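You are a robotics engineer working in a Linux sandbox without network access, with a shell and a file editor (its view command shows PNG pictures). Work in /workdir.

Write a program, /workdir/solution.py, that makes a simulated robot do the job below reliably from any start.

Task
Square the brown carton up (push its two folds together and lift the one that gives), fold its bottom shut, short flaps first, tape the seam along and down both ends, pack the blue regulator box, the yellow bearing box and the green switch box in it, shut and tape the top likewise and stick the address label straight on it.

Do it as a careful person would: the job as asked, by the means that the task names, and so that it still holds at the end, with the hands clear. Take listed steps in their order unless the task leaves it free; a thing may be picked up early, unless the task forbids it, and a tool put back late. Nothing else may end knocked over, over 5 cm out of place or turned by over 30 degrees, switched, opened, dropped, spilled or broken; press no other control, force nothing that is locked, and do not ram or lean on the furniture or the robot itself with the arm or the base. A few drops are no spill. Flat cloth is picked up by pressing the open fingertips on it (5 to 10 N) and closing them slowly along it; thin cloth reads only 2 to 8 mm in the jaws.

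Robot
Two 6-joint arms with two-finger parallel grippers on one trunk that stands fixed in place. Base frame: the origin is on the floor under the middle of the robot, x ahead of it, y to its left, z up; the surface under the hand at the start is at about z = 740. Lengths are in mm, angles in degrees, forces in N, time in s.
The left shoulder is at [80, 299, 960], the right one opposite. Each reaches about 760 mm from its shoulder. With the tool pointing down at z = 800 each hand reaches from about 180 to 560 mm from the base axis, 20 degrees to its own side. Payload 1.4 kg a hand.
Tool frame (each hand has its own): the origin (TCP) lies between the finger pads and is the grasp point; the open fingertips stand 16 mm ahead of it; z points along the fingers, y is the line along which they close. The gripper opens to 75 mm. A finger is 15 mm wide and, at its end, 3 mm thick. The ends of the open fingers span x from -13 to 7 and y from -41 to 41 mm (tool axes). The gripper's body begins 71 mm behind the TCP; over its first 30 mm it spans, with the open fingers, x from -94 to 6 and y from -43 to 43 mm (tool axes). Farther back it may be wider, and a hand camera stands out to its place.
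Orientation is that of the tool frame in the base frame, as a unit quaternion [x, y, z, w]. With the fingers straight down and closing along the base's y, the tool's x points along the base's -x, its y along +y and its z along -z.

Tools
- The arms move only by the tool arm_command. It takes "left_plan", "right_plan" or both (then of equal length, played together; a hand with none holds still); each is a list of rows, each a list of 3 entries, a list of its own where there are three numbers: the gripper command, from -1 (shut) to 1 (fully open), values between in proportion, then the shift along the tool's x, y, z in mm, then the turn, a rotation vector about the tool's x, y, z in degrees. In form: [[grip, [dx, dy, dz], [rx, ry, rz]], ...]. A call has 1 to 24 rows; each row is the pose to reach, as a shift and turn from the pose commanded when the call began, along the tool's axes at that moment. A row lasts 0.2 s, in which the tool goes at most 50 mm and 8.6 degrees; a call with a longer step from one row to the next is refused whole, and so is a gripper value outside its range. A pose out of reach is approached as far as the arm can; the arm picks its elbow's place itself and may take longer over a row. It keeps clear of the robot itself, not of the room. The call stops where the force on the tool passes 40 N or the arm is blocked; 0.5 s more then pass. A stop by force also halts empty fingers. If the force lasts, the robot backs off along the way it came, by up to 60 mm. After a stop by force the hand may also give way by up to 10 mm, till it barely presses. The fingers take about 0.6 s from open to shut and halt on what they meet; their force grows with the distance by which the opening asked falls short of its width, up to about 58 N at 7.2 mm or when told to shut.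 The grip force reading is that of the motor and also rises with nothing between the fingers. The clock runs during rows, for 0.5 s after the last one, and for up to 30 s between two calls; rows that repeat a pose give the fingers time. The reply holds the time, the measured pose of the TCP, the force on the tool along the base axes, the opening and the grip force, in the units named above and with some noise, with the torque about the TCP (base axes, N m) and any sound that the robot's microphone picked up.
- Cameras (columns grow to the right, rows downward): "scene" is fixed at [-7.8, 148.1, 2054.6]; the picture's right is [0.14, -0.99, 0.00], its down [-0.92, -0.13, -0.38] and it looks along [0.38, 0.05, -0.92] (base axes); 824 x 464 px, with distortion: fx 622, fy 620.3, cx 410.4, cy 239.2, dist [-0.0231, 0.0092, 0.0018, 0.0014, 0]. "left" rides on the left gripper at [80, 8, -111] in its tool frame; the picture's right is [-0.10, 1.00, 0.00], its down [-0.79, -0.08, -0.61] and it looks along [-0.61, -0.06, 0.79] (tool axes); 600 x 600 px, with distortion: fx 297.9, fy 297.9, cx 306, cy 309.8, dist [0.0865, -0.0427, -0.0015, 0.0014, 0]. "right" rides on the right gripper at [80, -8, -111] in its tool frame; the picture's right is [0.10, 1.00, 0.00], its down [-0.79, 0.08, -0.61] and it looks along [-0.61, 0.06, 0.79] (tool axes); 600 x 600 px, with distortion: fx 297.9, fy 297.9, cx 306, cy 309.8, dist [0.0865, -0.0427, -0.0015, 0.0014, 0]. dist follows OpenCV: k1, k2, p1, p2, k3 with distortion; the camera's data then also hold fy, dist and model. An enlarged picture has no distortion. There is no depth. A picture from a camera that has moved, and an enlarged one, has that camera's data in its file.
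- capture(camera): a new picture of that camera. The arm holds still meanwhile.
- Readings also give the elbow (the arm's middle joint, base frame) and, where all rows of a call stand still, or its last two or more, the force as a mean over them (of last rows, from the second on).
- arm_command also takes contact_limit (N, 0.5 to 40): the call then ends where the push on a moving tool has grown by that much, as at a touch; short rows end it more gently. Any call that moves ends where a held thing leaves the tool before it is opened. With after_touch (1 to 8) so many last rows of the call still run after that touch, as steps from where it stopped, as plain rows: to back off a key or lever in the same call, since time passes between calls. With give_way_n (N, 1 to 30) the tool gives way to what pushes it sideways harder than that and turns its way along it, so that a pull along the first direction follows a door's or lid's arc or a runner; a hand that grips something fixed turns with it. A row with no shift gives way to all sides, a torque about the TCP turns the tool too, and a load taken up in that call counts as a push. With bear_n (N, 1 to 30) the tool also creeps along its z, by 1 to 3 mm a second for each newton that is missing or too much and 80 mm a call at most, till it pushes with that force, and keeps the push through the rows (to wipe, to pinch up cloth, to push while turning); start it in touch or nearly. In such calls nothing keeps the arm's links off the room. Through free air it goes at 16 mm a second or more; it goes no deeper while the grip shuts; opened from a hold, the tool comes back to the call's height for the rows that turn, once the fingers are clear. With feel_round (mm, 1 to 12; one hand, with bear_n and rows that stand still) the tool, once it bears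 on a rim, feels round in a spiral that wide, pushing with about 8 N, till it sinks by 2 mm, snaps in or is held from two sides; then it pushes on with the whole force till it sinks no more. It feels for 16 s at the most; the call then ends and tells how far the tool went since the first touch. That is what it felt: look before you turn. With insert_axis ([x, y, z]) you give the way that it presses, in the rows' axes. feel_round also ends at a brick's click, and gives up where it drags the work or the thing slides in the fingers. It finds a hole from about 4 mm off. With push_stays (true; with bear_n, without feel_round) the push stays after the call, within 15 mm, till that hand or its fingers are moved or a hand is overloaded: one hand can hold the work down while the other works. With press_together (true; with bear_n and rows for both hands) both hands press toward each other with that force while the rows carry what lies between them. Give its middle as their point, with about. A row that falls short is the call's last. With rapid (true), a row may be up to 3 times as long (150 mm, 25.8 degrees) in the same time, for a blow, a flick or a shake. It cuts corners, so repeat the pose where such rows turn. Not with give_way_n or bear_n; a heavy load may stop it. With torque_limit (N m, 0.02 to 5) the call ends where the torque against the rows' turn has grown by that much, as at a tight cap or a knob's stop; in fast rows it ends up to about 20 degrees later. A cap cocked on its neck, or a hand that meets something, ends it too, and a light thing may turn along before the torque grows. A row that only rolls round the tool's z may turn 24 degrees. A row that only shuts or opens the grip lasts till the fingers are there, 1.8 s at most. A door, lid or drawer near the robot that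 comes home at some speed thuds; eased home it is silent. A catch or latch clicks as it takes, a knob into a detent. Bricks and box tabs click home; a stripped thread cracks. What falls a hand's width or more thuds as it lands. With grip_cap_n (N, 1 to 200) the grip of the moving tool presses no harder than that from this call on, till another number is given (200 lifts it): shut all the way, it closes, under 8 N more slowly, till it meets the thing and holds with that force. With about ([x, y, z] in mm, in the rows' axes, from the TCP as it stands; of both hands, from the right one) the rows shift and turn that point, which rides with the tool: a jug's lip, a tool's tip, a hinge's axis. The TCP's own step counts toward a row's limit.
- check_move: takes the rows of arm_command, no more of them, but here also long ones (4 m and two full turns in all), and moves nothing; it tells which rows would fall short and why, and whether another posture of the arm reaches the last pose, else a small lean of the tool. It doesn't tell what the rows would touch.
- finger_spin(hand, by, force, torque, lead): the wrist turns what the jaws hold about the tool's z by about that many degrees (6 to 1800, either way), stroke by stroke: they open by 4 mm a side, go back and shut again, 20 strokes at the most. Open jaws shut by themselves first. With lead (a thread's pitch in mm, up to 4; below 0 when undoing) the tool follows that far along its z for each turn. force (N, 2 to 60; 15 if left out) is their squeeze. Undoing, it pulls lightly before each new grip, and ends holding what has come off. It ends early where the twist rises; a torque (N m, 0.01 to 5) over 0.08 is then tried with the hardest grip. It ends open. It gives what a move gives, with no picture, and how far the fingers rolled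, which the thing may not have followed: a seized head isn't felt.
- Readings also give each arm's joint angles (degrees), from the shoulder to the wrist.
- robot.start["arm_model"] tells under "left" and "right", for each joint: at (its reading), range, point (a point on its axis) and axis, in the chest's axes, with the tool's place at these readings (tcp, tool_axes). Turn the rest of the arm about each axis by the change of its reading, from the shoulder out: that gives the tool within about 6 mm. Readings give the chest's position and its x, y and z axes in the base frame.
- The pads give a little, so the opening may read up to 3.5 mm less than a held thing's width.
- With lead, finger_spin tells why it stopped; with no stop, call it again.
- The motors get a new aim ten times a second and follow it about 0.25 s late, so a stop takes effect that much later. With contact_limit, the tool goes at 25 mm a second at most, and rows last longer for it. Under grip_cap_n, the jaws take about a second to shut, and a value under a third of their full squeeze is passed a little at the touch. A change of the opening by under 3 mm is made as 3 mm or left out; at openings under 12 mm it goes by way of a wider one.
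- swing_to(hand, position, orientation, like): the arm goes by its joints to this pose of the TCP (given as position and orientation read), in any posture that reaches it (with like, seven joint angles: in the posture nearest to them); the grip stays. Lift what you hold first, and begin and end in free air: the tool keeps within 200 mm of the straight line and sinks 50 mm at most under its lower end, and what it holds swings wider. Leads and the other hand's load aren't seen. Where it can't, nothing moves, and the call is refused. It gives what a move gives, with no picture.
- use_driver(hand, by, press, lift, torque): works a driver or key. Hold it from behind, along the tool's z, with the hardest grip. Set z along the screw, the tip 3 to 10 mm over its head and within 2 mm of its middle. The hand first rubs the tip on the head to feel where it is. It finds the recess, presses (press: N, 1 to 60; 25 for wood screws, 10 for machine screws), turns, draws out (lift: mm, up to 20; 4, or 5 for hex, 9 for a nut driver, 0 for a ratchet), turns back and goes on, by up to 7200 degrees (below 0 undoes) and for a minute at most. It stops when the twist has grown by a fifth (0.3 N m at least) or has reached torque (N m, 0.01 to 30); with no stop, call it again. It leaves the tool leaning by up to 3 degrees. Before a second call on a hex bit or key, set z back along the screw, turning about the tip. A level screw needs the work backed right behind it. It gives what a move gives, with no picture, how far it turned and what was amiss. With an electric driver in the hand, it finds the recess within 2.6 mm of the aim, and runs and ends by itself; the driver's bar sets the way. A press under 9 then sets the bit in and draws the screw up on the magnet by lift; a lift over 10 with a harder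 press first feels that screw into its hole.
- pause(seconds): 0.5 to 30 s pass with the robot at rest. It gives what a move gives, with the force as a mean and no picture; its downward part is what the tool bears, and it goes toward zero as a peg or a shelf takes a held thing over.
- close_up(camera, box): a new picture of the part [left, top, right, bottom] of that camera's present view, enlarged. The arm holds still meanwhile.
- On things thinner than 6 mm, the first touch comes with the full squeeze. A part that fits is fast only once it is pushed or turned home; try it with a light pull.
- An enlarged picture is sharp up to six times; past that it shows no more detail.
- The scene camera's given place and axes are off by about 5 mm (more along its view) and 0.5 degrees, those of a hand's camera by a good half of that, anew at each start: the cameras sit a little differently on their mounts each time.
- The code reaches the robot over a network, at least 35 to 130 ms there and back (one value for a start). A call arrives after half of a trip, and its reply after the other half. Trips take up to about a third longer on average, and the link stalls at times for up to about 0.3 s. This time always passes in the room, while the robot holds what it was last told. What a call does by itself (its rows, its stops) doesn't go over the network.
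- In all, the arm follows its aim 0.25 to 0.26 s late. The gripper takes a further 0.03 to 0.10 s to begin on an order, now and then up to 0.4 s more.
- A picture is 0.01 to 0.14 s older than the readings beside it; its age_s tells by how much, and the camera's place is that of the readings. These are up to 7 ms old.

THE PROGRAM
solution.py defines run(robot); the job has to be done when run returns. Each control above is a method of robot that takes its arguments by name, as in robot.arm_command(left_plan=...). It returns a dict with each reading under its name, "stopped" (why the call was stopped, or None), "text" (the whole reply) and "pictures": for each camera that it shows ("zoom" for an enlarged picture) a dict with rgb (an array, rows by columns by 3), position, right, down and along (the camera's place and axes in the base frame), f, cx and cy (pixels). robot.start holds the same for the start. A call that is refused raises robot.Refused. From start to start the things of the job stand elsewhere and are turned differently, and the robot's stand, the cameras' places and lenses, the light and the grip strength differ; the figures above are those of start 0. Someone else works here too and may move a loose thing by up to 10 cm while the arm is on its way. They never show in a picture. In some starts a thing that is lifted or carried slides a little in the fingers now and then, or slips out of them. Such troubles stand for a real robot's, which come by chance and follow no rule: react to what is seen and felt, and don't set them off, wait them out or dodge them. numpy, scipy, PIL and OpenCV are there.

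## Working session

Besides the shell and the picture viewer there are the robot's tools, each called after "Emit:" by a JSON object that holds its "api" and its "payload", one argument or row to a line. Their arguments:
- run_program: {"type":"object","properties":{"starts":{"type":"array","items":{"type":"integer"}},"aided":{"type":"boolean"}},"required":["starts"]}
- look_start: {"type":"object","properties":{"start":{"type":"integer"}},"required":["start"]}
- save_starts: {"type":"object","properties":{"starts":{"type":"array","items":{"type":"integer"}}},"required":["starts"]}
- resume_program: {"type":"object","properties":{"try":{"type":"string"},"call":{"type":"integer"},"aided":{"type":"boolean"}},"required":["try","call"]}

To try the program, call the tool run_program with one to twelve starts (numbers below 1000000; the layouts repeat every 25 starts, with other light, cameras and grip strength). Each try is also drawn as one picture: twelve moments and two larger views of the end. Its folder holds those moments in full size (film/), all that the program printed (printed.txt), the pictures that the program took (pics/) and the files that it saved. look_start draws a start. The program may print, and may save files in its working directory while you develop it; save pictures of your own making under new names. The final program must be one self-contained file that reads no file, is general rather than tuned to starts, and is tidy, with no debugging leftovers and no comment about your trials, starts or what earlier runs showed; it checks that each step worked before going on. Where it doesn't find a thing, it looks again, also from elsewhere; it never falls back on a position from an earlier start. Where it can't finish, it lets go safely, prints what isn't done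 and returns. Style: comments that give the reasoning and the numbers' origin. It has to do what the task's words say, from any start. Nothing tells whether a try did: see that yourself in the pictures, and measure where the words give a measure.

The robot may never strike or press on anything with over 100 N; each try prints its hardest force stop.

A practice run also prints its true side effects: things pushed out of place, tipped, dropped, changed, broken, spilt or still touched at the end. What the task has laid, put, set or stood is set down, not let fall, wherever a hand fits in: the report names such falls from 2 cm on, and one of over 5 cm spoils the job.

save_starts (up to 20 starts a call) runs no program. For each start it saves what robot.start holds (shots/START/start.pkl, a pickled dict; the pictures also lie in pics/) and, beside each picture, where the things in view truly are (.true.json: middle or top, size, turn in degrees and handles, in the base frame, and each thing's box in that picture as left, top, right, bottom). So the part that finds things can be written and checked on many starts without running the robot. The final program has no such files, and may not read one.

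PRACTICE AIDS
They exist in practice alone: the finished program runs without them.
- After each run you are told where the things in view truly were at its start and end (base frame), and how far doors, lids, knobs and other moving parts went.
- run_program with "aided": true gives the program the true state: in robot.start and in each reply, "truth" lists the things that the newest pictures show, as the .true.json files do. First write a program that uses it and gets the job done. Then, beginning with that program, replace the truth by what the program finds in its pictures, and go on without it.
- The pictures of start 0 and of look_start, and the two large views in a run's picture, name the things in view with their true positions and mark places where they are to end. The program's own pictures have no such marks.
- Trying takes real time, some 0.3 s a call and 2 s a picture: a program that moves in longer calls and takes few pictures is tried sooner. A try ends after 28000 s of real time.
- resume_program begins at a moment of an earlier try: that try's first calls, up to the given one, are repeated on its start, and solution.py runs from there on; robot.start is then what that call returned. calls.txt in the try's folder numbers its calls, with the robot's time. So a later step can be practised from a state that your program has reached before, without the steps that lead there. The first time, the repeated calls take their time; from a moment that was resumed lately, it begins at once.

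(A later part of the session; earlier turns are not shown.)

```bash
cd /workdir && ls && wc -l src/*
```

```text
__pycache__
dev
pics
runs
shots
solution.py
src
start0
tmp
  119 src/a_geometry.py
  316 src/b_arms.py
  339 src/c_vision.py
  209 src/d_things.py
  138 src/e_job.py
  708 src/f_steps.py
   43 src/g_run.py
 1872 total
```

```bash
cd /workdir && cat src/f_steps.py | head -420
```

```text
# ---------------------------------------------------------------------------- getting ready
# A step looks first and returns True if its aim is reached. Otherwise it acts, and `Job.do`
# calls it again.

# Camera place, point looked at and roll for the left hand, mirrored for the right one. Of the
# poses in reach, these leave the least doubt about the fingertips: about 1.3 mm.
CALIBRATION_POSES = (((370, 220, 940), (460, 70), 0), ((290, 320, 990), (520, -130), -120),
                     ((460, 90, 1020), (500, 140), -20), ((450, 380, 940), (550, 20), 40),
                     ((430, 180, 1080), (420, 170), 0), ((340, 300, 910), (550, -50), -20))


def find_carton(job):
    job.arms.rest()
    return job.find(job.carton, radius=450, turn=70)


def calibrate(job):
    """Fit cameras and joint offsets to the flat carton's outline, seen from many postures."""
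    def posture(side, eye, target, roll):
        mirror = np.array([1, SIGN[side], 1])
        return looking(eye * mirror, (*target, TABLE) * mirror, roll * SIGN[side])

    arms, carton = job.arms, job.look()
    before = job.seen
    views = []
    for left, right in zip(CALIBRATION_POSES, CALIBRATION_POSES[::-1]):
        arms.travel(left=posture("left", *left), right=posture("right", *right),
                    jaws=both(lambda side: 75))
        views += [job.picture(side) for side in SIDES]
    place = carton.frame
    if gap(place, job.look().frame)[0] > 8:
        raise Setback("the carton was moved meanwhile")
    support, values = fit(carton, carton.values, before + views, calibrate=True)
    if support < carton.enough:
        raise Setback("the pictures of the carton disagree")
    carton.values = values
    return True


def find_tools(job):
    job.find(job.label, radius=560, turn=60)
    job.gun_home = job.find(job.gun, radius=620, turn=180).frame
    return True


# ---------------------------------------------------------------------------- handling the tape gun

def gun_grasp(x, z, backward=False, lean=0):
    return pose((x, -17, z), rot(Y, -lean) @ axes(-Z, X if backward else -X))


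# The right wrist can hold the gun upright over the seam only with the backward grasp, and reaches
# that grasp only when the nose points to the right. So the gun waits that way, beside the work.
PLAIN_GRASP = gun_grasp(-66, -3)
TAPING_GRASP = gun_grasp(-34, -5, backward=True, lean=9)
GUN_PARK = spot(430, -470, -90, Gun().height)


def holding_gun(job, G, *loads):
    """The command that holds the gun at G against its weight and other loads."""
    weight = at(G, Gun.MASS_CENTRE), -Gun.WEIGHT * Z
    return bearing("right", G @ job.held["right"][1], weight, *loads)


def grip(job, side, thing, grasp, opening, force, height):
    """Take a thing that lies on the table, with a last look at it from just above."""
    arms = job.arms
    planned = thing.frame
    arms.travel(jaws={side: opening}, **{side: leaned(side, raised(planned @ grasp, height))})
    job.sight(thing)
    if (np.array(gap(planned, thing.frame)) > (20, 10)).any():
        raise Setback(f"the {thing.name} has been moved")
    arms.settle(side, thing.frame @ grasp, speed=100)
    if abs(arms.fingers(side, 0, force) - thing.width) > 7:
        arms.fingers(side, opening)
        raise Setback(f"the jaws did not get the {thing.name}")
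    job.take(side, thing, grasp)


def take_gun(job, grasp):
    grip(job, "right", job.gun, grasp, 50, 200, 70)
    job.arms.move(right=holding_gun(job, raised(job.gun.frame, 45)), speed=100)


def put_gun(job, G):
    arms, grasp = job.arms, job.held["right"][1]
    arms.travel(right=holding_gun(job, raised(G, 45)))
    arms.move(right=[holding_gun(job, raised(G, 15)), holding_gun(job, G), G @ grasp], speed=60)
    job.let_go("right", 50)
    arms.move(right=leaned("right", raised(G @ grasp, 70)))


def move_gun(job, G):
    distance, angle = gap(job.find(job.gun, turn=180).frame, G)
    if distance < 25 and angle < 10:
        return True
    take_gun(job, PLAIN_GRASP)
    put_gun(job, G)


def put_away(job, side):
    """Set down what a hand still holds after a setback. The label would stick, so it stays."""
    thing, grasp = job.held[side] or (None, None)
    if isinstance(thing, Gun):
        put_gun(job, GUN_PARK)
    elif isinstance(thing, Box):
        put_box_down(job)


# ---------------------------------------------------------------------------- squaring the carton up

SHUT = both(lambda side: 0)


def drag_flat(job):
    """Draw the flat carton to where both hands reach it and nothing is in their way."""
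    arms, carton = job.arms, job.look()
    # 154 is the carton's half depth and a finger's width; the left hand needs 130 mm beside it.
    goal = spot(min(445, job.label.values[0] - Label.LENGTH / 2 - 154), 50)
    start = carton.frame
    distance, angle = gap(start, goal)
    if distance < 20 and angle < 5:
        return True
    if abs(start[1, 3] - goal[1, 3]) > 40:
        # Sideways first, so as not to shove the boxes that stand beyond it.
        goal[0, 3] = min(goal[0, 3], start[0, 3])
    # The soft arms and the fingers' creep leave it a fifth of the way behind, 25 mm at most.
    way = goal[:3, 3] - start[:3, 3]
    beyond = pose(unit(way) * min(25, 10 + norm(way) / 5)) @ goal

    def on_top(side, F, height, force=0):
        place = at(F, (-25, 35 if side == "left" else -170, 12 + height))
        T = with_point(place, F[:3, :3] @ rot(X, -15 * SIGN[side]) @ DOWN)
        return pressing(side, leaned(side, T), -force * Z)

    arms.travel(jaws=SHUT, **both(lambda side: on_top(side, start, 70)))
    job.confirm(carton)
    job.expect(FlatCarton((*goal[:2, 3], 0)))
    arms.move(speed=50, **both(lambda side: [on_top(side, start, 0), on_top(side, start, 0, 5)]))
    arms.move(speed=60, turn=15, **both(lambda side: [
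        on_top(side, blend(start, beyond, t), 0, 5) for t in (0.25, 0.5, 0.75, 1)]))
    arms.move(**both(lambda side: on_top(side, beyond, 70)))


def stop_finger(F, lean=45, aside=0, height=0):
    """The left hand's shut fingers on the table, as a stop just beside the left fold."""
    return F @ with_point((0, 127 + aside, height), rot(X, -lean) @ DOWN)


FORWARD = rot(Y, -20) @ DOWN  # the right hand has to reach out to come to the carton's middle


def open_up(job):
    """Push the two folds together and lift the right one, till the flat carton springs open."""
    arms, carton = job.arms, job.look()
    if isinstance(carton, Carton) and carton.values[3] > 20:
        return True
    F = carton.frame

    def stop(push, lean=45):
        # The table's friction takes the rest of the push.
        return pressing("left", stop_finger(F, lean), F[:3, :3] @ (0, -0.7 * push, -6))

    def finger(inward, height, lean=0):
        return F @ with_point((0, inward - 290, height + 2), rot(X, lean) @ FORWARD)

    def pushing(inward, height, push, lean=0, sunk=0):
        toward_stop = F[:3, :3] @ unit((0, LONG + WIDE - inward, -height))
        return pressing("right", finger(inward + 2, height - sunk, lean), push * toward_stop, (-3, 0, 10))

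    def lift(height, push):
        inward = (LONG + WIDE) * (1 - unit((LONG + WIDE, height))[0])
        arms.move(left=stop(push), right=pushing(inward, height, push, -5), speed=50)
        return norm(at(arms.where("left"), FINGERTIP) - at(arms.where("right"), FINGERTIP))

    def arc(corner, push):
        # The finger slides down the wall as that comes upright, so that it keeps to the corner.
        share = ramp(corner, 30, 80)
        return pushing(WIDE * (1 - cosd(corner)), WIDE * sind(corner), push, 8 - 16 * share, 14 * share)

    arms.travel(left=stop_finger(F, height=70), right=finger(-22, 70), jaws=SHUT)
    job.confirm(carton)
    job.expect(*[Carton([*carton.values[:3], corner, 0, 0, 0, 0], lying=True) for corner in (40, 20)])
    arms.move(left=stop_finger(F, height=18), right=finger(-22, 18))
    arms.move(left=stop_finger(F, height=-16), right=finger(-22, -6), speed=30)
    arms.move(right=[finger(-22, -2), finger(12, -2)], speed=30)
    lift(40, 5)
    for push in (24, 32):
        span = lift(40, 10)
        # So near its dead centre it takes about 20 N, and more if the finger meets the lower
        # layer first. Hence the fold is lifted only just off the table till it gives.
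        lift(40, push)
        lift(80, 20)
        if lift(110, 10) < span - 12:  # open by 40 degrees, the folds are 24 mm nearer
            break
    else:
        lift(3, 3)
        raise Setback("the folds did not give")
    arms.move(left=stop(4, 50), right=[arc(corner, 5) for corner in (55, 70, 85, 95, 105)], speed=60)
    arms.move(right=[arc(corner, 0) for corner in (90, 75, 60, 45, 35)] + [finger(-5, 150)], speed=80)
    arms.move(left=[stop_finger(F, 50, 15, 10), stop_finger(F, 40, 60, 130)])


def astride(F, corner, dip, half=30):
    """The right hand's open jaws astride the right fold, pointing `dip` below level."""
    fold = np.array([-LONG / 2 - WIDE * cosd(corner), 2 + WIDE * sind(corner)])
    across, wall = np.array([sind(dip), cosd(dip)]), -np.array([sind(corner), cosd(corner)])
    # One fingertip lies on the upper wall, the other on the right wall once that is steep enough.
    normal = wall if corner > dip else -across
    middle = np.linalg.solve([(0, 1), normal], [fold[1] + 3 - half * across[1],
                                                3 + normal @ (fold + half * across)])
    return F @ with_point((0, *middle), rot(X, 90 - dip) @ FORWARD)


def square_up(job):
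    """The walls spring back by 44 degrees from where they are held, so hold them at 135."""
    arms, carton = job.arms, job.look()
    F, start = carton.frame, carton.values[3]
    if start > 83:
        return True

    def hand(corner, share=1):
        # Inward as long as the wall is low, downward past upright: that way the carton stays put.
        force = (0, np.interp(corner, (0, 30, 60, 90, 130), (4, 4, 5, 3, 0)),
                 -np.interp(corner, (0, 30, 60, 90, 120, 150), (0, 1, 3, 6, 4, 3)))
        T = astride(F, corner, np.interp(corner, (90, 150), (64, 77)))
        return pressing("right", T, share * F[:3, :3] @ force)

    arms.travel(left=stop_finger(F, 50, 3, 70), right=pose((0, -20, 35)) @ hand(start, 0),
                jaws={"left": 0, "right": 60})
    job.confirm(carton)
    job.expect(*[Carton([*carton.values[:3], corner, 0, 0, 0, 0], lying=True) for corner in (90, 70)])
    arms.move(left=stop_finger(F, 50, 3, 18))
    arms.move(left=stop_finger(F, 50, 3, -16), speed=30)
    arms.move(right=[pose((0, -15, 0)) @ hand(start, 0), hand(start, 0)]
              + [hand(corner) for corner in np.linspace(start + 5, 95, 6)], speed=50)
    arms.move(left=[stop_finger(F, 50, 25, 10), stop_finger(F, 30, 130, 130)])
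    # The creases give with a time constant of 3 s. The last 6 degrees only press on the stop.
    arms.move(right=[hand(corner) for corner in (110, 125, 135, 141)], speed=40, wait=11)
    away = pose((0, -40, 60)) @ hand(85, 0)
    try:
        arms.move(right=[hand(corner, 0) for corner in (135, 120, 105, 90)] + [away], speed=60)
    except Setback:  # the robot takes the fold's leaving the open jaws for a slip
        arms.move(right=away, speed=60)


def stand_up(job):
    """Lift the lying tube by the upper bottom flap, draw it near and roll it onto its far end."""
    arms, carton = job.arms, job.look()
    if not carton.lying:
        return True
    x, y, yaw = 435, 10, 15  # where both hands reach the short flaps
    half = 51 + FLAP
    lying_edge = at(carton.frame, (half, 0, 0))
    standing_edge = at(spot(x, y, yaw), (-HALF_WIDTH, 0, 0))

    def tube(way, height, tilt):
        """The tube's middle with its lower far edge so far on its way, and tilted about it."""
        edge = lying_edge + (standing_edge - lying_edge) * way + height * Z
        heading = carton.values[2] + (yaw - carton.values[2]) * way ** 2
        return with_point(edge, rot(Z, heading) @ rot(Y, tilt), (half, 0, -HALF_WIDTH))

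    def pinch(K, bend):
        """The left hand on the flap, which is bent up so that the wrist stays in its range."""
        flap = K[:3, :3] @ rot(Y, bend) @ -X
        return pose(at(K, (-51, 35, 86.5)) + 60 * flap, axes(-flap, K[:3, 1]))

    def rim(K, R, depth, low):
        """The open jaws round the flap's edge."""
        return pose(at(K, (-half, 35, 86.5)) + R @ (0, low, depth), R)

    first = raised(rim(tube(0, 0, 0), pinch(tube(0, 0, 0), 25)[:3, :3], 15, 0), 8)
    arms.travel(left=pose((-35, 0, 15)) @ first, jaws={"left": 75})
    job.confirm(carton)
    job.expect(Carton([x, y + 20, yaw, 85, 0, 0, 0, 0]))
    arms.move(left=first, speed=60)
    arms.move(left=pinch(tube(0, 0, 5), 20), jaws={"left": 0}, speed=50, wait=0.8)
    if not 0.8 < arms.opening("left") < 7:
        raise Setback("the jaws did not get the flap")
    # Hanging from the flap it slopes by 50 degrees; set on its edge, it goes over at 57.
    arms.move(left=[pinch(tube(*stage), bend) for stage, bend in (
        ((0.1, 0, 20), 18), ((0.35, 5, 35), 15), ((0.6, 12, 45), 10), ((1, 12, 50), 8))], speed=80)
    arms.move(left=[pinch(tube(1, -5, 50), 8), pinch(tube(1, -5, 62), -2)], speed=40)
    # It rolls on inside the open jaws; a flap that was bent inward would block the short ones.
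    R = pinch(tube(1, 0, 60), 0)[:3, :3]
    arms.move(left=rim(tube(1, 0, 63), R, 25, 0), jaws={"left": 37.5}, wait=0.4)
    arms.move(left=[rim(tube(1, 0, tilt), R, 25, -15) for tilt in (70, 80, 90)], speed=50)
    last = rim(tube(1, 0, 90), R, 25, 0)
    arms.move(left=last, jaws={"left": 75}, wait=0.4)
    arms.move(left=[leaned("left", last @ pose((0, 0, -back))) for back in (30, 60)])


# ---------------------------------------------------------------------------- sliding and turning it

def clamp(side, K, half, gap=0, force=0, bear=0, pitch=None, lean=25):
    """A hand's shut fingertips on one of two opposite walls, on the y axis of K."""
    s = SIGN[side]
    if pitch is None:  # the hand on the far side has to reach out more
        pitch = np.interp(-s * yaw_of(K), (-50, 0, 50), (-8, -30, -50))
    point = (-3, -3 * s, 16)
    T = K @ with_point((0, s * (half + gap), 0), rot(Y, pitch) @ rot(X, -s * lean) @ DOWN, point)
    return pressing(side, T, -s * force * K[:3, 1] + bear * Z, point)


def place(job, x, y, yaw):
    """Slide the standing carton between two fingertips; a wide turn takes several holds."""
    arms, carton = job.arms, job.look()
    turn = yaw - carton.values[2]
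    if norm(carton.values[:2] - (x, y)) < 15 and abs(turn) < 6:
        return True
    # The line between the fingertips can lie within 55 degrees of the base's y.
    holds = [(np.clip(axis + turn, -55, 55) - axis, axis, half)
             for quarter, half in ((0, HALF_LENGTH), (90, HALF_WIDTH))
             for axis in [wrap(carton.values[2] + quarter, 180)] if abs(axis) < 62]
    turn, axis, half = min(holds, key=lambda hold: abs(turn - hold[0]))
    # Tape is slippery, so the end walls are taken beside its lane.
    offset = pose((-35 if half == HALF_LENGTH else 0, 0, 0))
    start = spot(*carton.values[:2], axis, carton.height - 30)
    end = spot(x, y, axis + turn, carton.height - 30)
    force = 5 if carton.other_end else 3.5  # packed, it is heavier

    def hand(side, K, gap=0, force=0, height=0):
        return clamp(side, raised(K @ offset, height), half, gap, force)

    arms.travel(jaws=SHUT, **both(lambda side: hand(side, start, 30, height=75)))
    job.confirm(carton)
    job.expect(carton.but((x, y, carton.values[2] + turn)))
    arms.move(**both(lambda side: hand(side, start, 20)))
    arms.move(speed=50, **both(lambda side: [hand(side, start), hand(side, start, 0, force)]))
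    arms.move(speed=100, turn=30, **both(lambda side: [
        hand(side, blend(start, end, t), 0, force) for t in np.linspace(0, 1, 10)[1:]]))
    arms.move(speed=80, **both(lambda side: hand(side, end, 20)))
    arms.move(**both(lambda side: hand(side, end, 30, height=75)))


def tumble(job):
    """Turn the carton a quarter over, by letting it swing between two fingertips off its middle."""
    arms, carton = job.arms, job.look()
    if carton.other_end and not carton.lying:
        return True
    x, y = carton.tube(carton.values)[:2, 3]
    yaw = carton.values[2]
    if carton.lying:
        # Held at the open end, it comes upright. The rows are x, height and the hands' pitch.
        way = ((-57, 100, -45), (-57, 135, -22), (-57, 165, 0), (-30, 145, 0), (0, 125, 0), (0, 107, -8))
        after = Carton([x, y, yaw, 90, 0, 0, 0, 0], other_end=90)
    else:
        # Held near the robot, it comes to lie with the open end that way.
        way = ((-45, 135, -48), (-45, 180, -25), (-45, 208, -12), (-20, 180, -12), (20, 160, -12),
               (20, 135, -12))
        after = Carton([x + 25, y, yaw, 90, 0, 0, 0, 0], lying=True, other_end=90)

    def hand(side, row, gap=0, force=0, bear=0, height=0):
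        K = spot(x, y, yaw) @ pose((row[0], 0, row[1] + height))
        return clamp(side, K, HALF_LENGTH, gap, force, bear, row[2], 40)

    arms.travel(jaws=SHUT, **both(lambda side: hand(side, way[0], 30, height=100)))
    job.confirm(carton)
    job.expect(after)
    arms.move(**both(lambda side: hand(side, way[0], 15)))
    # 10 N on each wall carry its 1.2 N surely, and still let it turn.
    arms.move(speed=50, **both(lambda side: [hand(side, way[0], 0, force) for force in (0, 3, 10)]))
    arms.move(speed=60, wait=0.6, **both(lambda side: [hand(side, row, 0, 10, 1) for row in way[1:3]]))
    arms.move(speed=60, **both(lambda side: [
        hand(side, row, 0, 10, bear) for row, bear in zip(way[3:], (0.8, 0.5, 0))]))
    arms.move(speed=80, **both(lambda side: hand(side, way[-1], 25)))
    arms.move(**both(lambda side: hand(side, way[-1], 40, height=100)))


# ---------------------------------------------------------------------------- folding the flaps

def edge_force(inward, angle, stiffness):
    """The force on a flap's edge that holds it at this angle.

    A crease (N m per radian) yields past 11 degrees, to 0.36 of its stiffness. The untaped
    carton shears under any level push, so the force is as nearly downward as 7.5 N allow.
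    """
    bend = max(angle, 6)
    across = stiffness * np.radians(min(bend, 11 + 0.36 * (bend - 11))) / FLAP * 1000
    along = min(across * cosd(angle) / sind(max(angle, 1)), np.sqrt(max(7.5 ** 2 - across ** 2, 0)))
    return (across * (cosd(angle) * inward - sind(angle) * Z)
            - max(along, 0) * (sind(angle) * inward + cosd(angle) * Z))


def on_edge(side, carton, flap, angle, share=1, height=0, yaw=0, lane=0):
    """A hand with the straight side of its shut fingers across a flap's edge."""
    crease, inward = carton.crease(flap)
    outward = sind(angle) * Z - cosd(angle) * inward
    edge = crease + FLAP * (sind(angle) * inward + cosd(angle) * Z) + 1.5 * min(1, angle / 45) * outward
    if flap == "far":  # it can only be drawn toward the hand
        heading, slant = -inward, np.interp(angle, (0, 40, 90), (68, 62, 52))
    else:
        heading, slant = inward, np.interp(angle, (0, 45, 90, 112, 135, 150), (78, 72, 60, 50, 34, 22))
    R = rot(Z, yaw) @ axes(sind(slant) * heading - cosd(slant) * Z, -Z)
    point = np.subtract(FINGER_BACK, (0, 0, np.interp(angle, (0, 90), (20, 14))))
    T = with_point(edge + height * Z + lane * carton.frame[:3, 0], R, point)
    force = edge_force(inward, angle, 1.15 if flap in ("near", "far") else 0.72)
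    return pressing(side, T, share * force, point)


def fold_short_flaps(job):
    """Fold both at once, so that their pushes cancel, and as far in as they go."""
    arms, carton = job.arms, job.look()
    if min(carton.angle("left"), carton.angle("right")) > 70:
        return True

    def hand(side, angle, share=1, height=0):
        yaw = SIGN[side] * np.interp(angle, (30, 90), (20, 6))
        # Over the packed boxes the fingers have room only beyond the middle.
        return on_edge(side, carton, side, angle, share, height, yaw, 20 if carton.other_end else 0)

    arms.travel(jaws=SHUT, **both(lambda side: hand(side, 0, 0, 40)))
    job.confirm(carton)
    job.expect(carton.but(left=88, right=88))
    arms.move(speed=30, **both(lambda side: [hand(side, 0, 0, -5), hand(side, 0)]))
    # Held for 7 s at their stop, they spring back just to level and let the long flaps pass.
    angles = (10, 20, 30, 45, 60, 75, 90, 105, 120, 130, 138)
    arms.move(speed=50, wait=7, **both(lambda side: [hand(side, angle) for angle in angles]))
```

```bash
cd /workdir && cat src/f_steps.py | tail -n +420; cat src/g_run.py
```

```text
    arms.move(speed=50, wait=7, **both(lambda side: [hand(side, angle) for angle in angles]))
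    arms.move(speed=100, **both(lambda side: [hand(side, angle, 0, 3) for angle in (138, 120, 100, 80)]
                                + [hand(side, 60, 0, 70)]))


def fold_long_flap(job, flap):
    """Fold it shut once. It springs back half way, low enough for one hand to shut both."""
    arms, carton = job.arms, job.look()
    start = carton.angle(flap)
    if start > 38:
        return True
    side, yaw = ("right", 15) if flap == "near" else ("left", -30)

    def hand(angle, share=1, height=0):
        return {side: on_edge(side, carton, flap, angle, share, height, yaw)}

    def way(angles, *manner):
        return {side: [hand(angle, *manner)[side] for angle in angles]}

    start = max(start, 0)
    arms.travel(jaws={side: 0}, **hand(start, 0, 45))
    job.confirm(carton)
    job.expect(carton.but(**{flap: 48}), carton.but(**{flap: 25}))
    arms.move(**hand(start, 0, 15))
    arms.move(speed=40, **hand(start, 0, -5))
    angles = [start] + [angle for angle in (5, 10, 15, 20, 30, 40, 50, 60, 70, 80, 90) if angle > start]
    arms.move(speed=50, wait=4, **way(angles))
    arms.move(**way((80, 60, 40), 0, 10))
    arms.move(**hand(30, 0, 50))


# ---------------------------------------------------------------------------- taping

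TAPING_PLACE = (425, -50, 17)  # here the gun reaches from the right end wall to the far edge


def holder(S, height, force=0, across=0):
    """The left hand, its jaws across the seam. It also leans against the gun, which would tip the carton."""
    point = (-5, 0, 16)
    R = S[:3, :3] @ rot(X, -np.interp(height, (0, 90), (20, 32))) @ axes(-Z, Y)
    return pressing("left", with_point(at(S, (across, 60, height)), R, point),
                    -force * (Z + S[:3, 1] / 7), point)


def hold_shut(job, carton):
    """Press both long flaps down with the left hand, one finger on each, beside the tape's lane."""
    arms, S = job.arms, carton.frame
    between_edges = FLAP * (sind(carton.angle("near")) - sind(carton.angle("far"))) / 2
    arms.travel(left=holder(S, 95), jaws={"left": 75})
    job.confirm(carton)
    stages = [(45, 0, 75), (30, 4, 72), (20, 10, 66), (8, 18, 60)]  # height, force and opening
    if carton.taped:
        stages = [(-4, 0, 56), (0, 8, 56)]
    arms.settle("left", holder(S, stages[0][0] + 25, 0, between_edges))
    # The creases need 12 N; the rest keeps the carton from sliding under the gun.
    for height, force, opening in stages + [(0, 27, 56)]:
        arms.move(left=holder(S, height, force, between_edges * height / 45), jaws={"left": opening},
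                  speed=60)
    if at(inverse(S) @ arms.where("left"), FINGERTIP)[2] > 12:
        raise Setback("the long flaps do not go down")


def run_gun(job, S):
    """Roll tape up the right end wall and along the seam, and cut it at the far edge."""
    arms = job.arms
    seam = S[:3, 1]
    wall = -HALF_LENGTH - 12  # the roller's middle when it touches the wall

    def roller_at(along, height, lean, push=0, down=0):
        """The gun nose down, its handle `lean` ahead; the roller pushes along the seam and down."""
        place = at(S, (0, along, height))
        G = with_point(place, axes(np.cross(Z, seam), -sind(lean) * seam - cosd(lean) * Z), Gun.ROLLER)
        return holding_gun(job, G, (place, down * Z - push * seam))

    def roller():
        return at(inverse(S) @ arms.where("right") @ inverse(TAPING_GRASP), Gun.ROLLER)

    arms.travel(right=roller_at(wall - 40, 20, -12))
    # The tape takes hold only under a firm push; it is then heard to rip off the roll.
    for push in (7, 9):
        arms.move(right=[roller_at(wall - 25, height, -12) for height in (-15, -65)], speed=80)
        arms.move(right=[roller_at(wall, -65, -12), roller_at(wall, -65, -12, 5)], speed=30)
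        wall = roller()[1]
        arms.move(right=[roller_at(wall, height, -12, push) for height in (-65, -15)], speed=40)
        if arms.heard("rip"):
            break
    # At the top edge the push would fling the roller off the carton, so it creeps up and eases.
    for height in range(-8, 35, 6):
        arms.move(right=roller_at(wall, height, -12, np.interp(height, (-8, 10), (5, 2))), speed=30)
        if roller()[2] > 5:
            break
    arms.move(right=[roller_at(-112, 13, -8, 1, 1), roller_at(-105, 11, -5, 0, 6),
                     roller_at(-40, 11, 5, 0, 6)], speed=40)
    if roller()[1] < -70:
        raise Setback("the gun did not get over the edge")
    # By now the tape holds the flaps, and the left hand is in the way.
    arms.move(left=[holder(S, 0), pose(20 * seam) @ holder(S, 50)], speed=60)
    arms.rest("left")
    arms.move(right=roller_at(105, 11, 5, 0, 6), speed=60)
    # As the roller drops over the edge, the blade behind it comes down on the tape.
    arms.move(right=[roller_at(140, 11, 5, 0, 3)] + [roller_at(142, -12, 5, 0, down) for down in (2, 6)],
              speed=40)
    arms.move(right=[roller_at(145, 40, 5), roller_at(0, 70, 0)], speed=80)


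def colour_on(views, colour, points, normal):
    """The share of a flat patch that shows a colour, in the picture that shows most of it."""
    shares = [0]
    for view in views:
        seen = sample(view.map(colour), view.project(points))[:, 0]
        if unit(view.place()[:3, 3] - points.mean(0)) @ normal > 0.3 and np.isfinite(seen).mean() > 0.5:
            shares.append(np.nanmean(seen))
    return max(shares)


def tape_seen(job):
    """Whether tape lies down the right end wall, along the seam and down the left end wall."""
    S = job.carton.frame
    seam = [(0, along, 0) for along in range(-115, 116, 10)]
    right, left = [[(x, s * HALF_LENGTH, -depth) for x in (-6, 6) for depth in range(6, 37, 6)]
                   for s in (-1, 1)]
    return [colour_on(job.seen, "tape", at(S, points), normal) > 0.7
            for points, normal in ((right, -S[:3, 1]), (seam, Z), (left, S[:3, 1]))]


def tape(job):
    """The gun lays tape well only up a wall, so each end gets a stroke, with a half turn between."""
    job.do(place, *TAPING_PLACE)
    right, seam, left = tape_seen(job)
    if right and seam and left:
        return True
    if right and job.carton.taped:
        job.carton.values[2] += 180  # it looks the same both ways round
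        job.do(place, *TAPING_PLACE, tries=6)
    job.do(move_gun, GUN_PARK)
    carton = job.look()
    hold_shut(job, carton)
    shut = Carton([*carton.values[:4], 90, 90, 90, 90], other_end=carton.other_end, taped=True)
    job.expect(shut)
    job.sight(shut)
    take_gun(job, TAPING_GRASP)
    run_gun(job, shut.frame)
    put_gun(job, GUN_PARK)


# ---------------------------------------------------------------------------- packing

PACKING_PLACE = (395, 100, 0)  # near the left shoulder, or the hand would not reach over the rim


def box_grasp(box):
    """The most upright grasp of a box that the left arm reaches, and its tilt; or None."""
    height = box.size[2] / 2
    turns = range(0, 360, 90 if box.size[0] == box.size[1] else 180)
    choices = itertools.product(range(-55, 56, 5), range(-15, 16, 5), (0, 8, -8), turns)
    for tilt, crook, skew, turn in sorted(choices, key=lambda c: np.abs(c[:3]) @ (0.1, 0.25, 0.2)):
        # The fingertips stay 4 mm above the table; the box aligns itself between the jaws.
        grasp = pose((0, 0, max(height - 14, 20 - height) + 0.4 * abs(crook)),
                     rot(Z, turn + skew) @ rot(X, crook) @ DOWN @ rot(Y, tilt))
        if min(margin("left", raised(box.frame @ grasp, up)) for up in (0, 50)) > 3:
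            return grasp, tilt
    return None, None


def draw_nearer(job, box):
    """Hook the fingers over the far upper edge of a box that is out of reach and pull it in."""
    arms, B = job.arms, box.frame
    outward = unit((B[:3, 3] - arm_base("left")) * (1, 1, 0))
    reach = (box.size[:2] / 2 / (np.abs(outward @ B[:3, :2]) + 1e-6)).min()
    point = (7, 0, 2)
    T = with_point(at(B, (0, 0, box.size[2] / 2)) + (reach + 8) * outward,
                   axes(sind(50) * outward - cosd(50) * Z, -outward), point)
    pulled = pose(-115 * outward) @ T
    arms.travel(left=pose(45 * Z - 15 * outward) @ T, jaws={"left": 25})
    job.confirm(box)
    arms.move(left=[raised(T, 10), T, pressing("left", T, -2 * Z, point)], speed=50)
    arms.move(left=pressing("left", pulled, -2 * Z - 2 * outward, point), speed=60)
    box.values[:2] -= 100 * outward[:2]
    arms.move(left=[pose(8 * outward + 10 * Z) @ pulled, raised(pulled, 60)])


def put_box_down(job):
    """Set the held box down where it can be taken from straight above, well clear of the rest."""
    arms = job.arms
    box, grasp = job.held["left"]
    places = [spot(x, y, yaw, box.height) for x in range(370, 481, 20) for y in range(300, 441, 20)
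              for yaw in (0, 90, 180, 270)]
    places = [B for B in places if (B @ grasp)[1, 1] > 0.9 and margin("left", B @ grasp) > 3]
    B = max(places, key=lambda B: min(
        [norm(np.maximum(np.abs(at(inverse(T), B[:3, 3])) - half, 0)) for T, half in arms.blocks.values()]
        + [110]) - 0.1 * B[0, 3])
    arms.travel(left=leaned("left", raised(B @ grasp, 50)))
    arms.move(left=B @ grasp, speed=60)
    job.let_go("left", 75)
    arms.move(left=leaned("left", raised(B @ grasp, 60)))


def pack(job, box, lane, floor):
    """Set a box into the carton, `lane` beyond its middle and `floor` above the table."""
    arms = job.arms
    job.do(place, *PACKING_PLACE)
    grasp, tilt = box_grasp(job.find(box, radius=300, turn=90))
    if grasp is None:
        return draw_nearer(job, box)
    # 20 N hold it surely and do not dent it.
    grip(job, "left", box, grasp, 75, 20, 50)
    arms.move(left=raised(box.frame @ grasp, 50))
    if tilt:  # a tilted hand would not fit into the carton
        return put_box_down(job)
    # The hand is 86 mm wide, so it leans toward the carton's middle.
    crook = -8 * np.sign(lane)
    T = spot(*job.carton.values[:3]) @ pose((lane, 0, floor + box.size[2] / 2 + grasp[2, 3] + 2),
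                                             rot(Y, crook) @ axes(-Z, Y))
    above = [leaned("left", pose((*T[:2, 3], TABLE + up), T[:3, :3])) for up in (232, 140)]
    arms.travel(left=above[0])
    job.confirm(job.carton)
    arms.move(left=[above[1], raised(T, 15)], speed=120)
    arms.move(left=T, speed=40)
    job.let_go("left", arms.opening("left") + 7)
    arms.move(left=[T @ pose((0, 0, -35)), *above[::-1]], speed=120)
    # Glare may take all colour from its top, but without the box the board would show there.
    top = at(raised(box.frame, floor), face_points(box.local[:1]))
    return colour_on([job.picture("left")], "board", top, Z) < 0.4


# ---------------------------------------------------------------------------- the label

LABELLING_PLACE = (405, 190, 0)  # leaves the right arm room to lie level behind the label


def at_label(L, along, pitch, height):
    """The right hand, nearly level, its jaws above and below the label's plane."""
    return L @ pose((along, 0, height), rot(Y, pitch) @ axes(X, Y))


def peel_label(job):
    """Pinch the end that stands out of the feeder and draw the label straight off."""
    arms, label = job.arms, job.label
    end = -Label.LENGTH / 2
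    if job.held["right"]:
        arms.rest("right")
        job.views(label)
        if colour_on(job.seen, "pale", at(label.frame, face_points(label.local, (0.4, 0.6, 0.8))), Z) < 0.3:
            return True
        job.held["right"], arms.carried["right"] = None, np.zeros((0, 4))
    L = job.find(label).frame
    arms.travel(right=at_label(L, end - 63, 10, 60), jaws={"right": 30})
    job.confirm(label)
    arms.settle("right", at_label(L, end - 40, 10, 5))
    arms.settle("right", at_label(L, end, 10, 5), speed=50)
    arms.fingers("right", 0, 200)
    job.take("right", label, at_label(pose(), end, 10, 0))
    arms.move(right=[at_label(L, end - back, 10, height)
                     for back, height in ((33, 8), (73, 15), (113, 25), (133, 90))], speed=40)
    arms.blocks["feeder"] = label.block()


def stick_label(job):
    """Lay the label along the middle of the near long flap and press it on with the left hand."""
    arms, S = job.arms, job.carton.frame
    L = S @ pose((-FLAP / 2, 0, 0), rot(Z, 90))
    end = -Label.LENGTH / 2

    def thumb(along, height, force=0):
        R = S[:3, :3] @ rot(X, -25) @ axes(-Z, Y)
        return pressing("left", with_point(at(L, (along, 0, height)), R), -force * Z)

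    if not job.held["right"]:
        arms.rest()
        label = job.find(Label((*L[:2, 3], yaw_of(L)), L[2, 3]), radius=60)
        if abs(wrap(label.values[2] - yaw_of(L), 180)) > 8:
            raise Unfinished("the label is on, but askew")
        return True
    # It droops by 20 degrees, and is drawn 15 mm toward the hand as it is laid down.
    arms.travel(right=at_label(L, end + 37, 25, 110))
    job.confirm(job.carton)
    arms.settle("right", at_label(L, end + 37, 25, 85), speed=50)
    arms.move(right=[at_label(L, end + ahead, 25, height)
                     for ahead, height in ((26, 50), (18, 28), (15, 10))], speed=30)
    arms.travel(left=thumb(35, 60), jaws={"left": 45})
    arms.move(left=[thumb(35, 10), thumb(35, 0), thumb(35, 0, 8)], speed=50)
    job.held["right"], arms.carried["right"] = None, np.zeros((0, 4))
    arms.fingers("right", 12)
    arms.move(right=[at_label(L, end - 15, 25, 16), at_label(L, end - 40, 25, 40)], speed=30)
    arms.move(right=at_label(L, end - 130, 25, 90))
    arms.move(left=[thumb(35, 0), thumb(35, 25)] + [
        thumb(along, height, force) for along in (0, -40)
        for height, force in ((25, 0), (0, 0), (0, 8), (0, 0), (25, 0))], speed=50)
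    arms.move(left=thumb(-40, 80))


# ---------------------------------------------------------------------------- the job

FOLDING_PLACE = (440, -30, 10)  # any nearer, the hand on the near flap would meet the trunk


def plan(job):
    """The parts of the job in their order, each with its steps and their arguments."""
    blue, yellow, green = job.boxes
    shut = [(place, *FOLDING_PLACE), (fold_long_flap, "near"), (fold_long_flap, "far")]
    return {
        "square the carton up": [(find_carton,), (calibrate,), (find_tools,), (move_gun, GUN_PARK),
                                 (drag_flat,), (calibrate,), (open_up,), (square_up,)],
        "fold its bottom shut": [(stand_up,), (fold_short_flaps,), *shut],
        "tape its bottom": [(tape,)],
        # The short flaps have to swing in between the boxes' ends, so all stand in the middle,
        # the yellow one on the blue. The bottom's two layers are 6 mm thick.
        "pack the boxes": [(place, 440, -10, 0), (tumble,), (pack, blue, -32, 7),
                           (pack, yellow, -35, 46), (pack, green, 35, 5)],
        "fold its top shut": [(fold_short_flaps,), *shut],
        "tape its top": [(tape,)],
        "stick the label on": [(place, *LABELLING_PLACE), (peel_label,), (stick_label,)],
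        "put the tape gun back": [(return_gun,)],
    }


def return_gun(job):
    return job.gun_home is None or move_gun(job, job.gun_home)


def run(robot):
    job = Job(robot)
    parts = plan(job)
    try:
        for part in list(parts):
            for step in parts[part]:
                job.do(*step)
            del parts[part]
        job.arms.rest()
    except (Unfinished, Setback) as reason:
        print(f"Stopped at {reason}. Not done: {', '.join(parts) or 'nothing'}.")
        job.recover()
```

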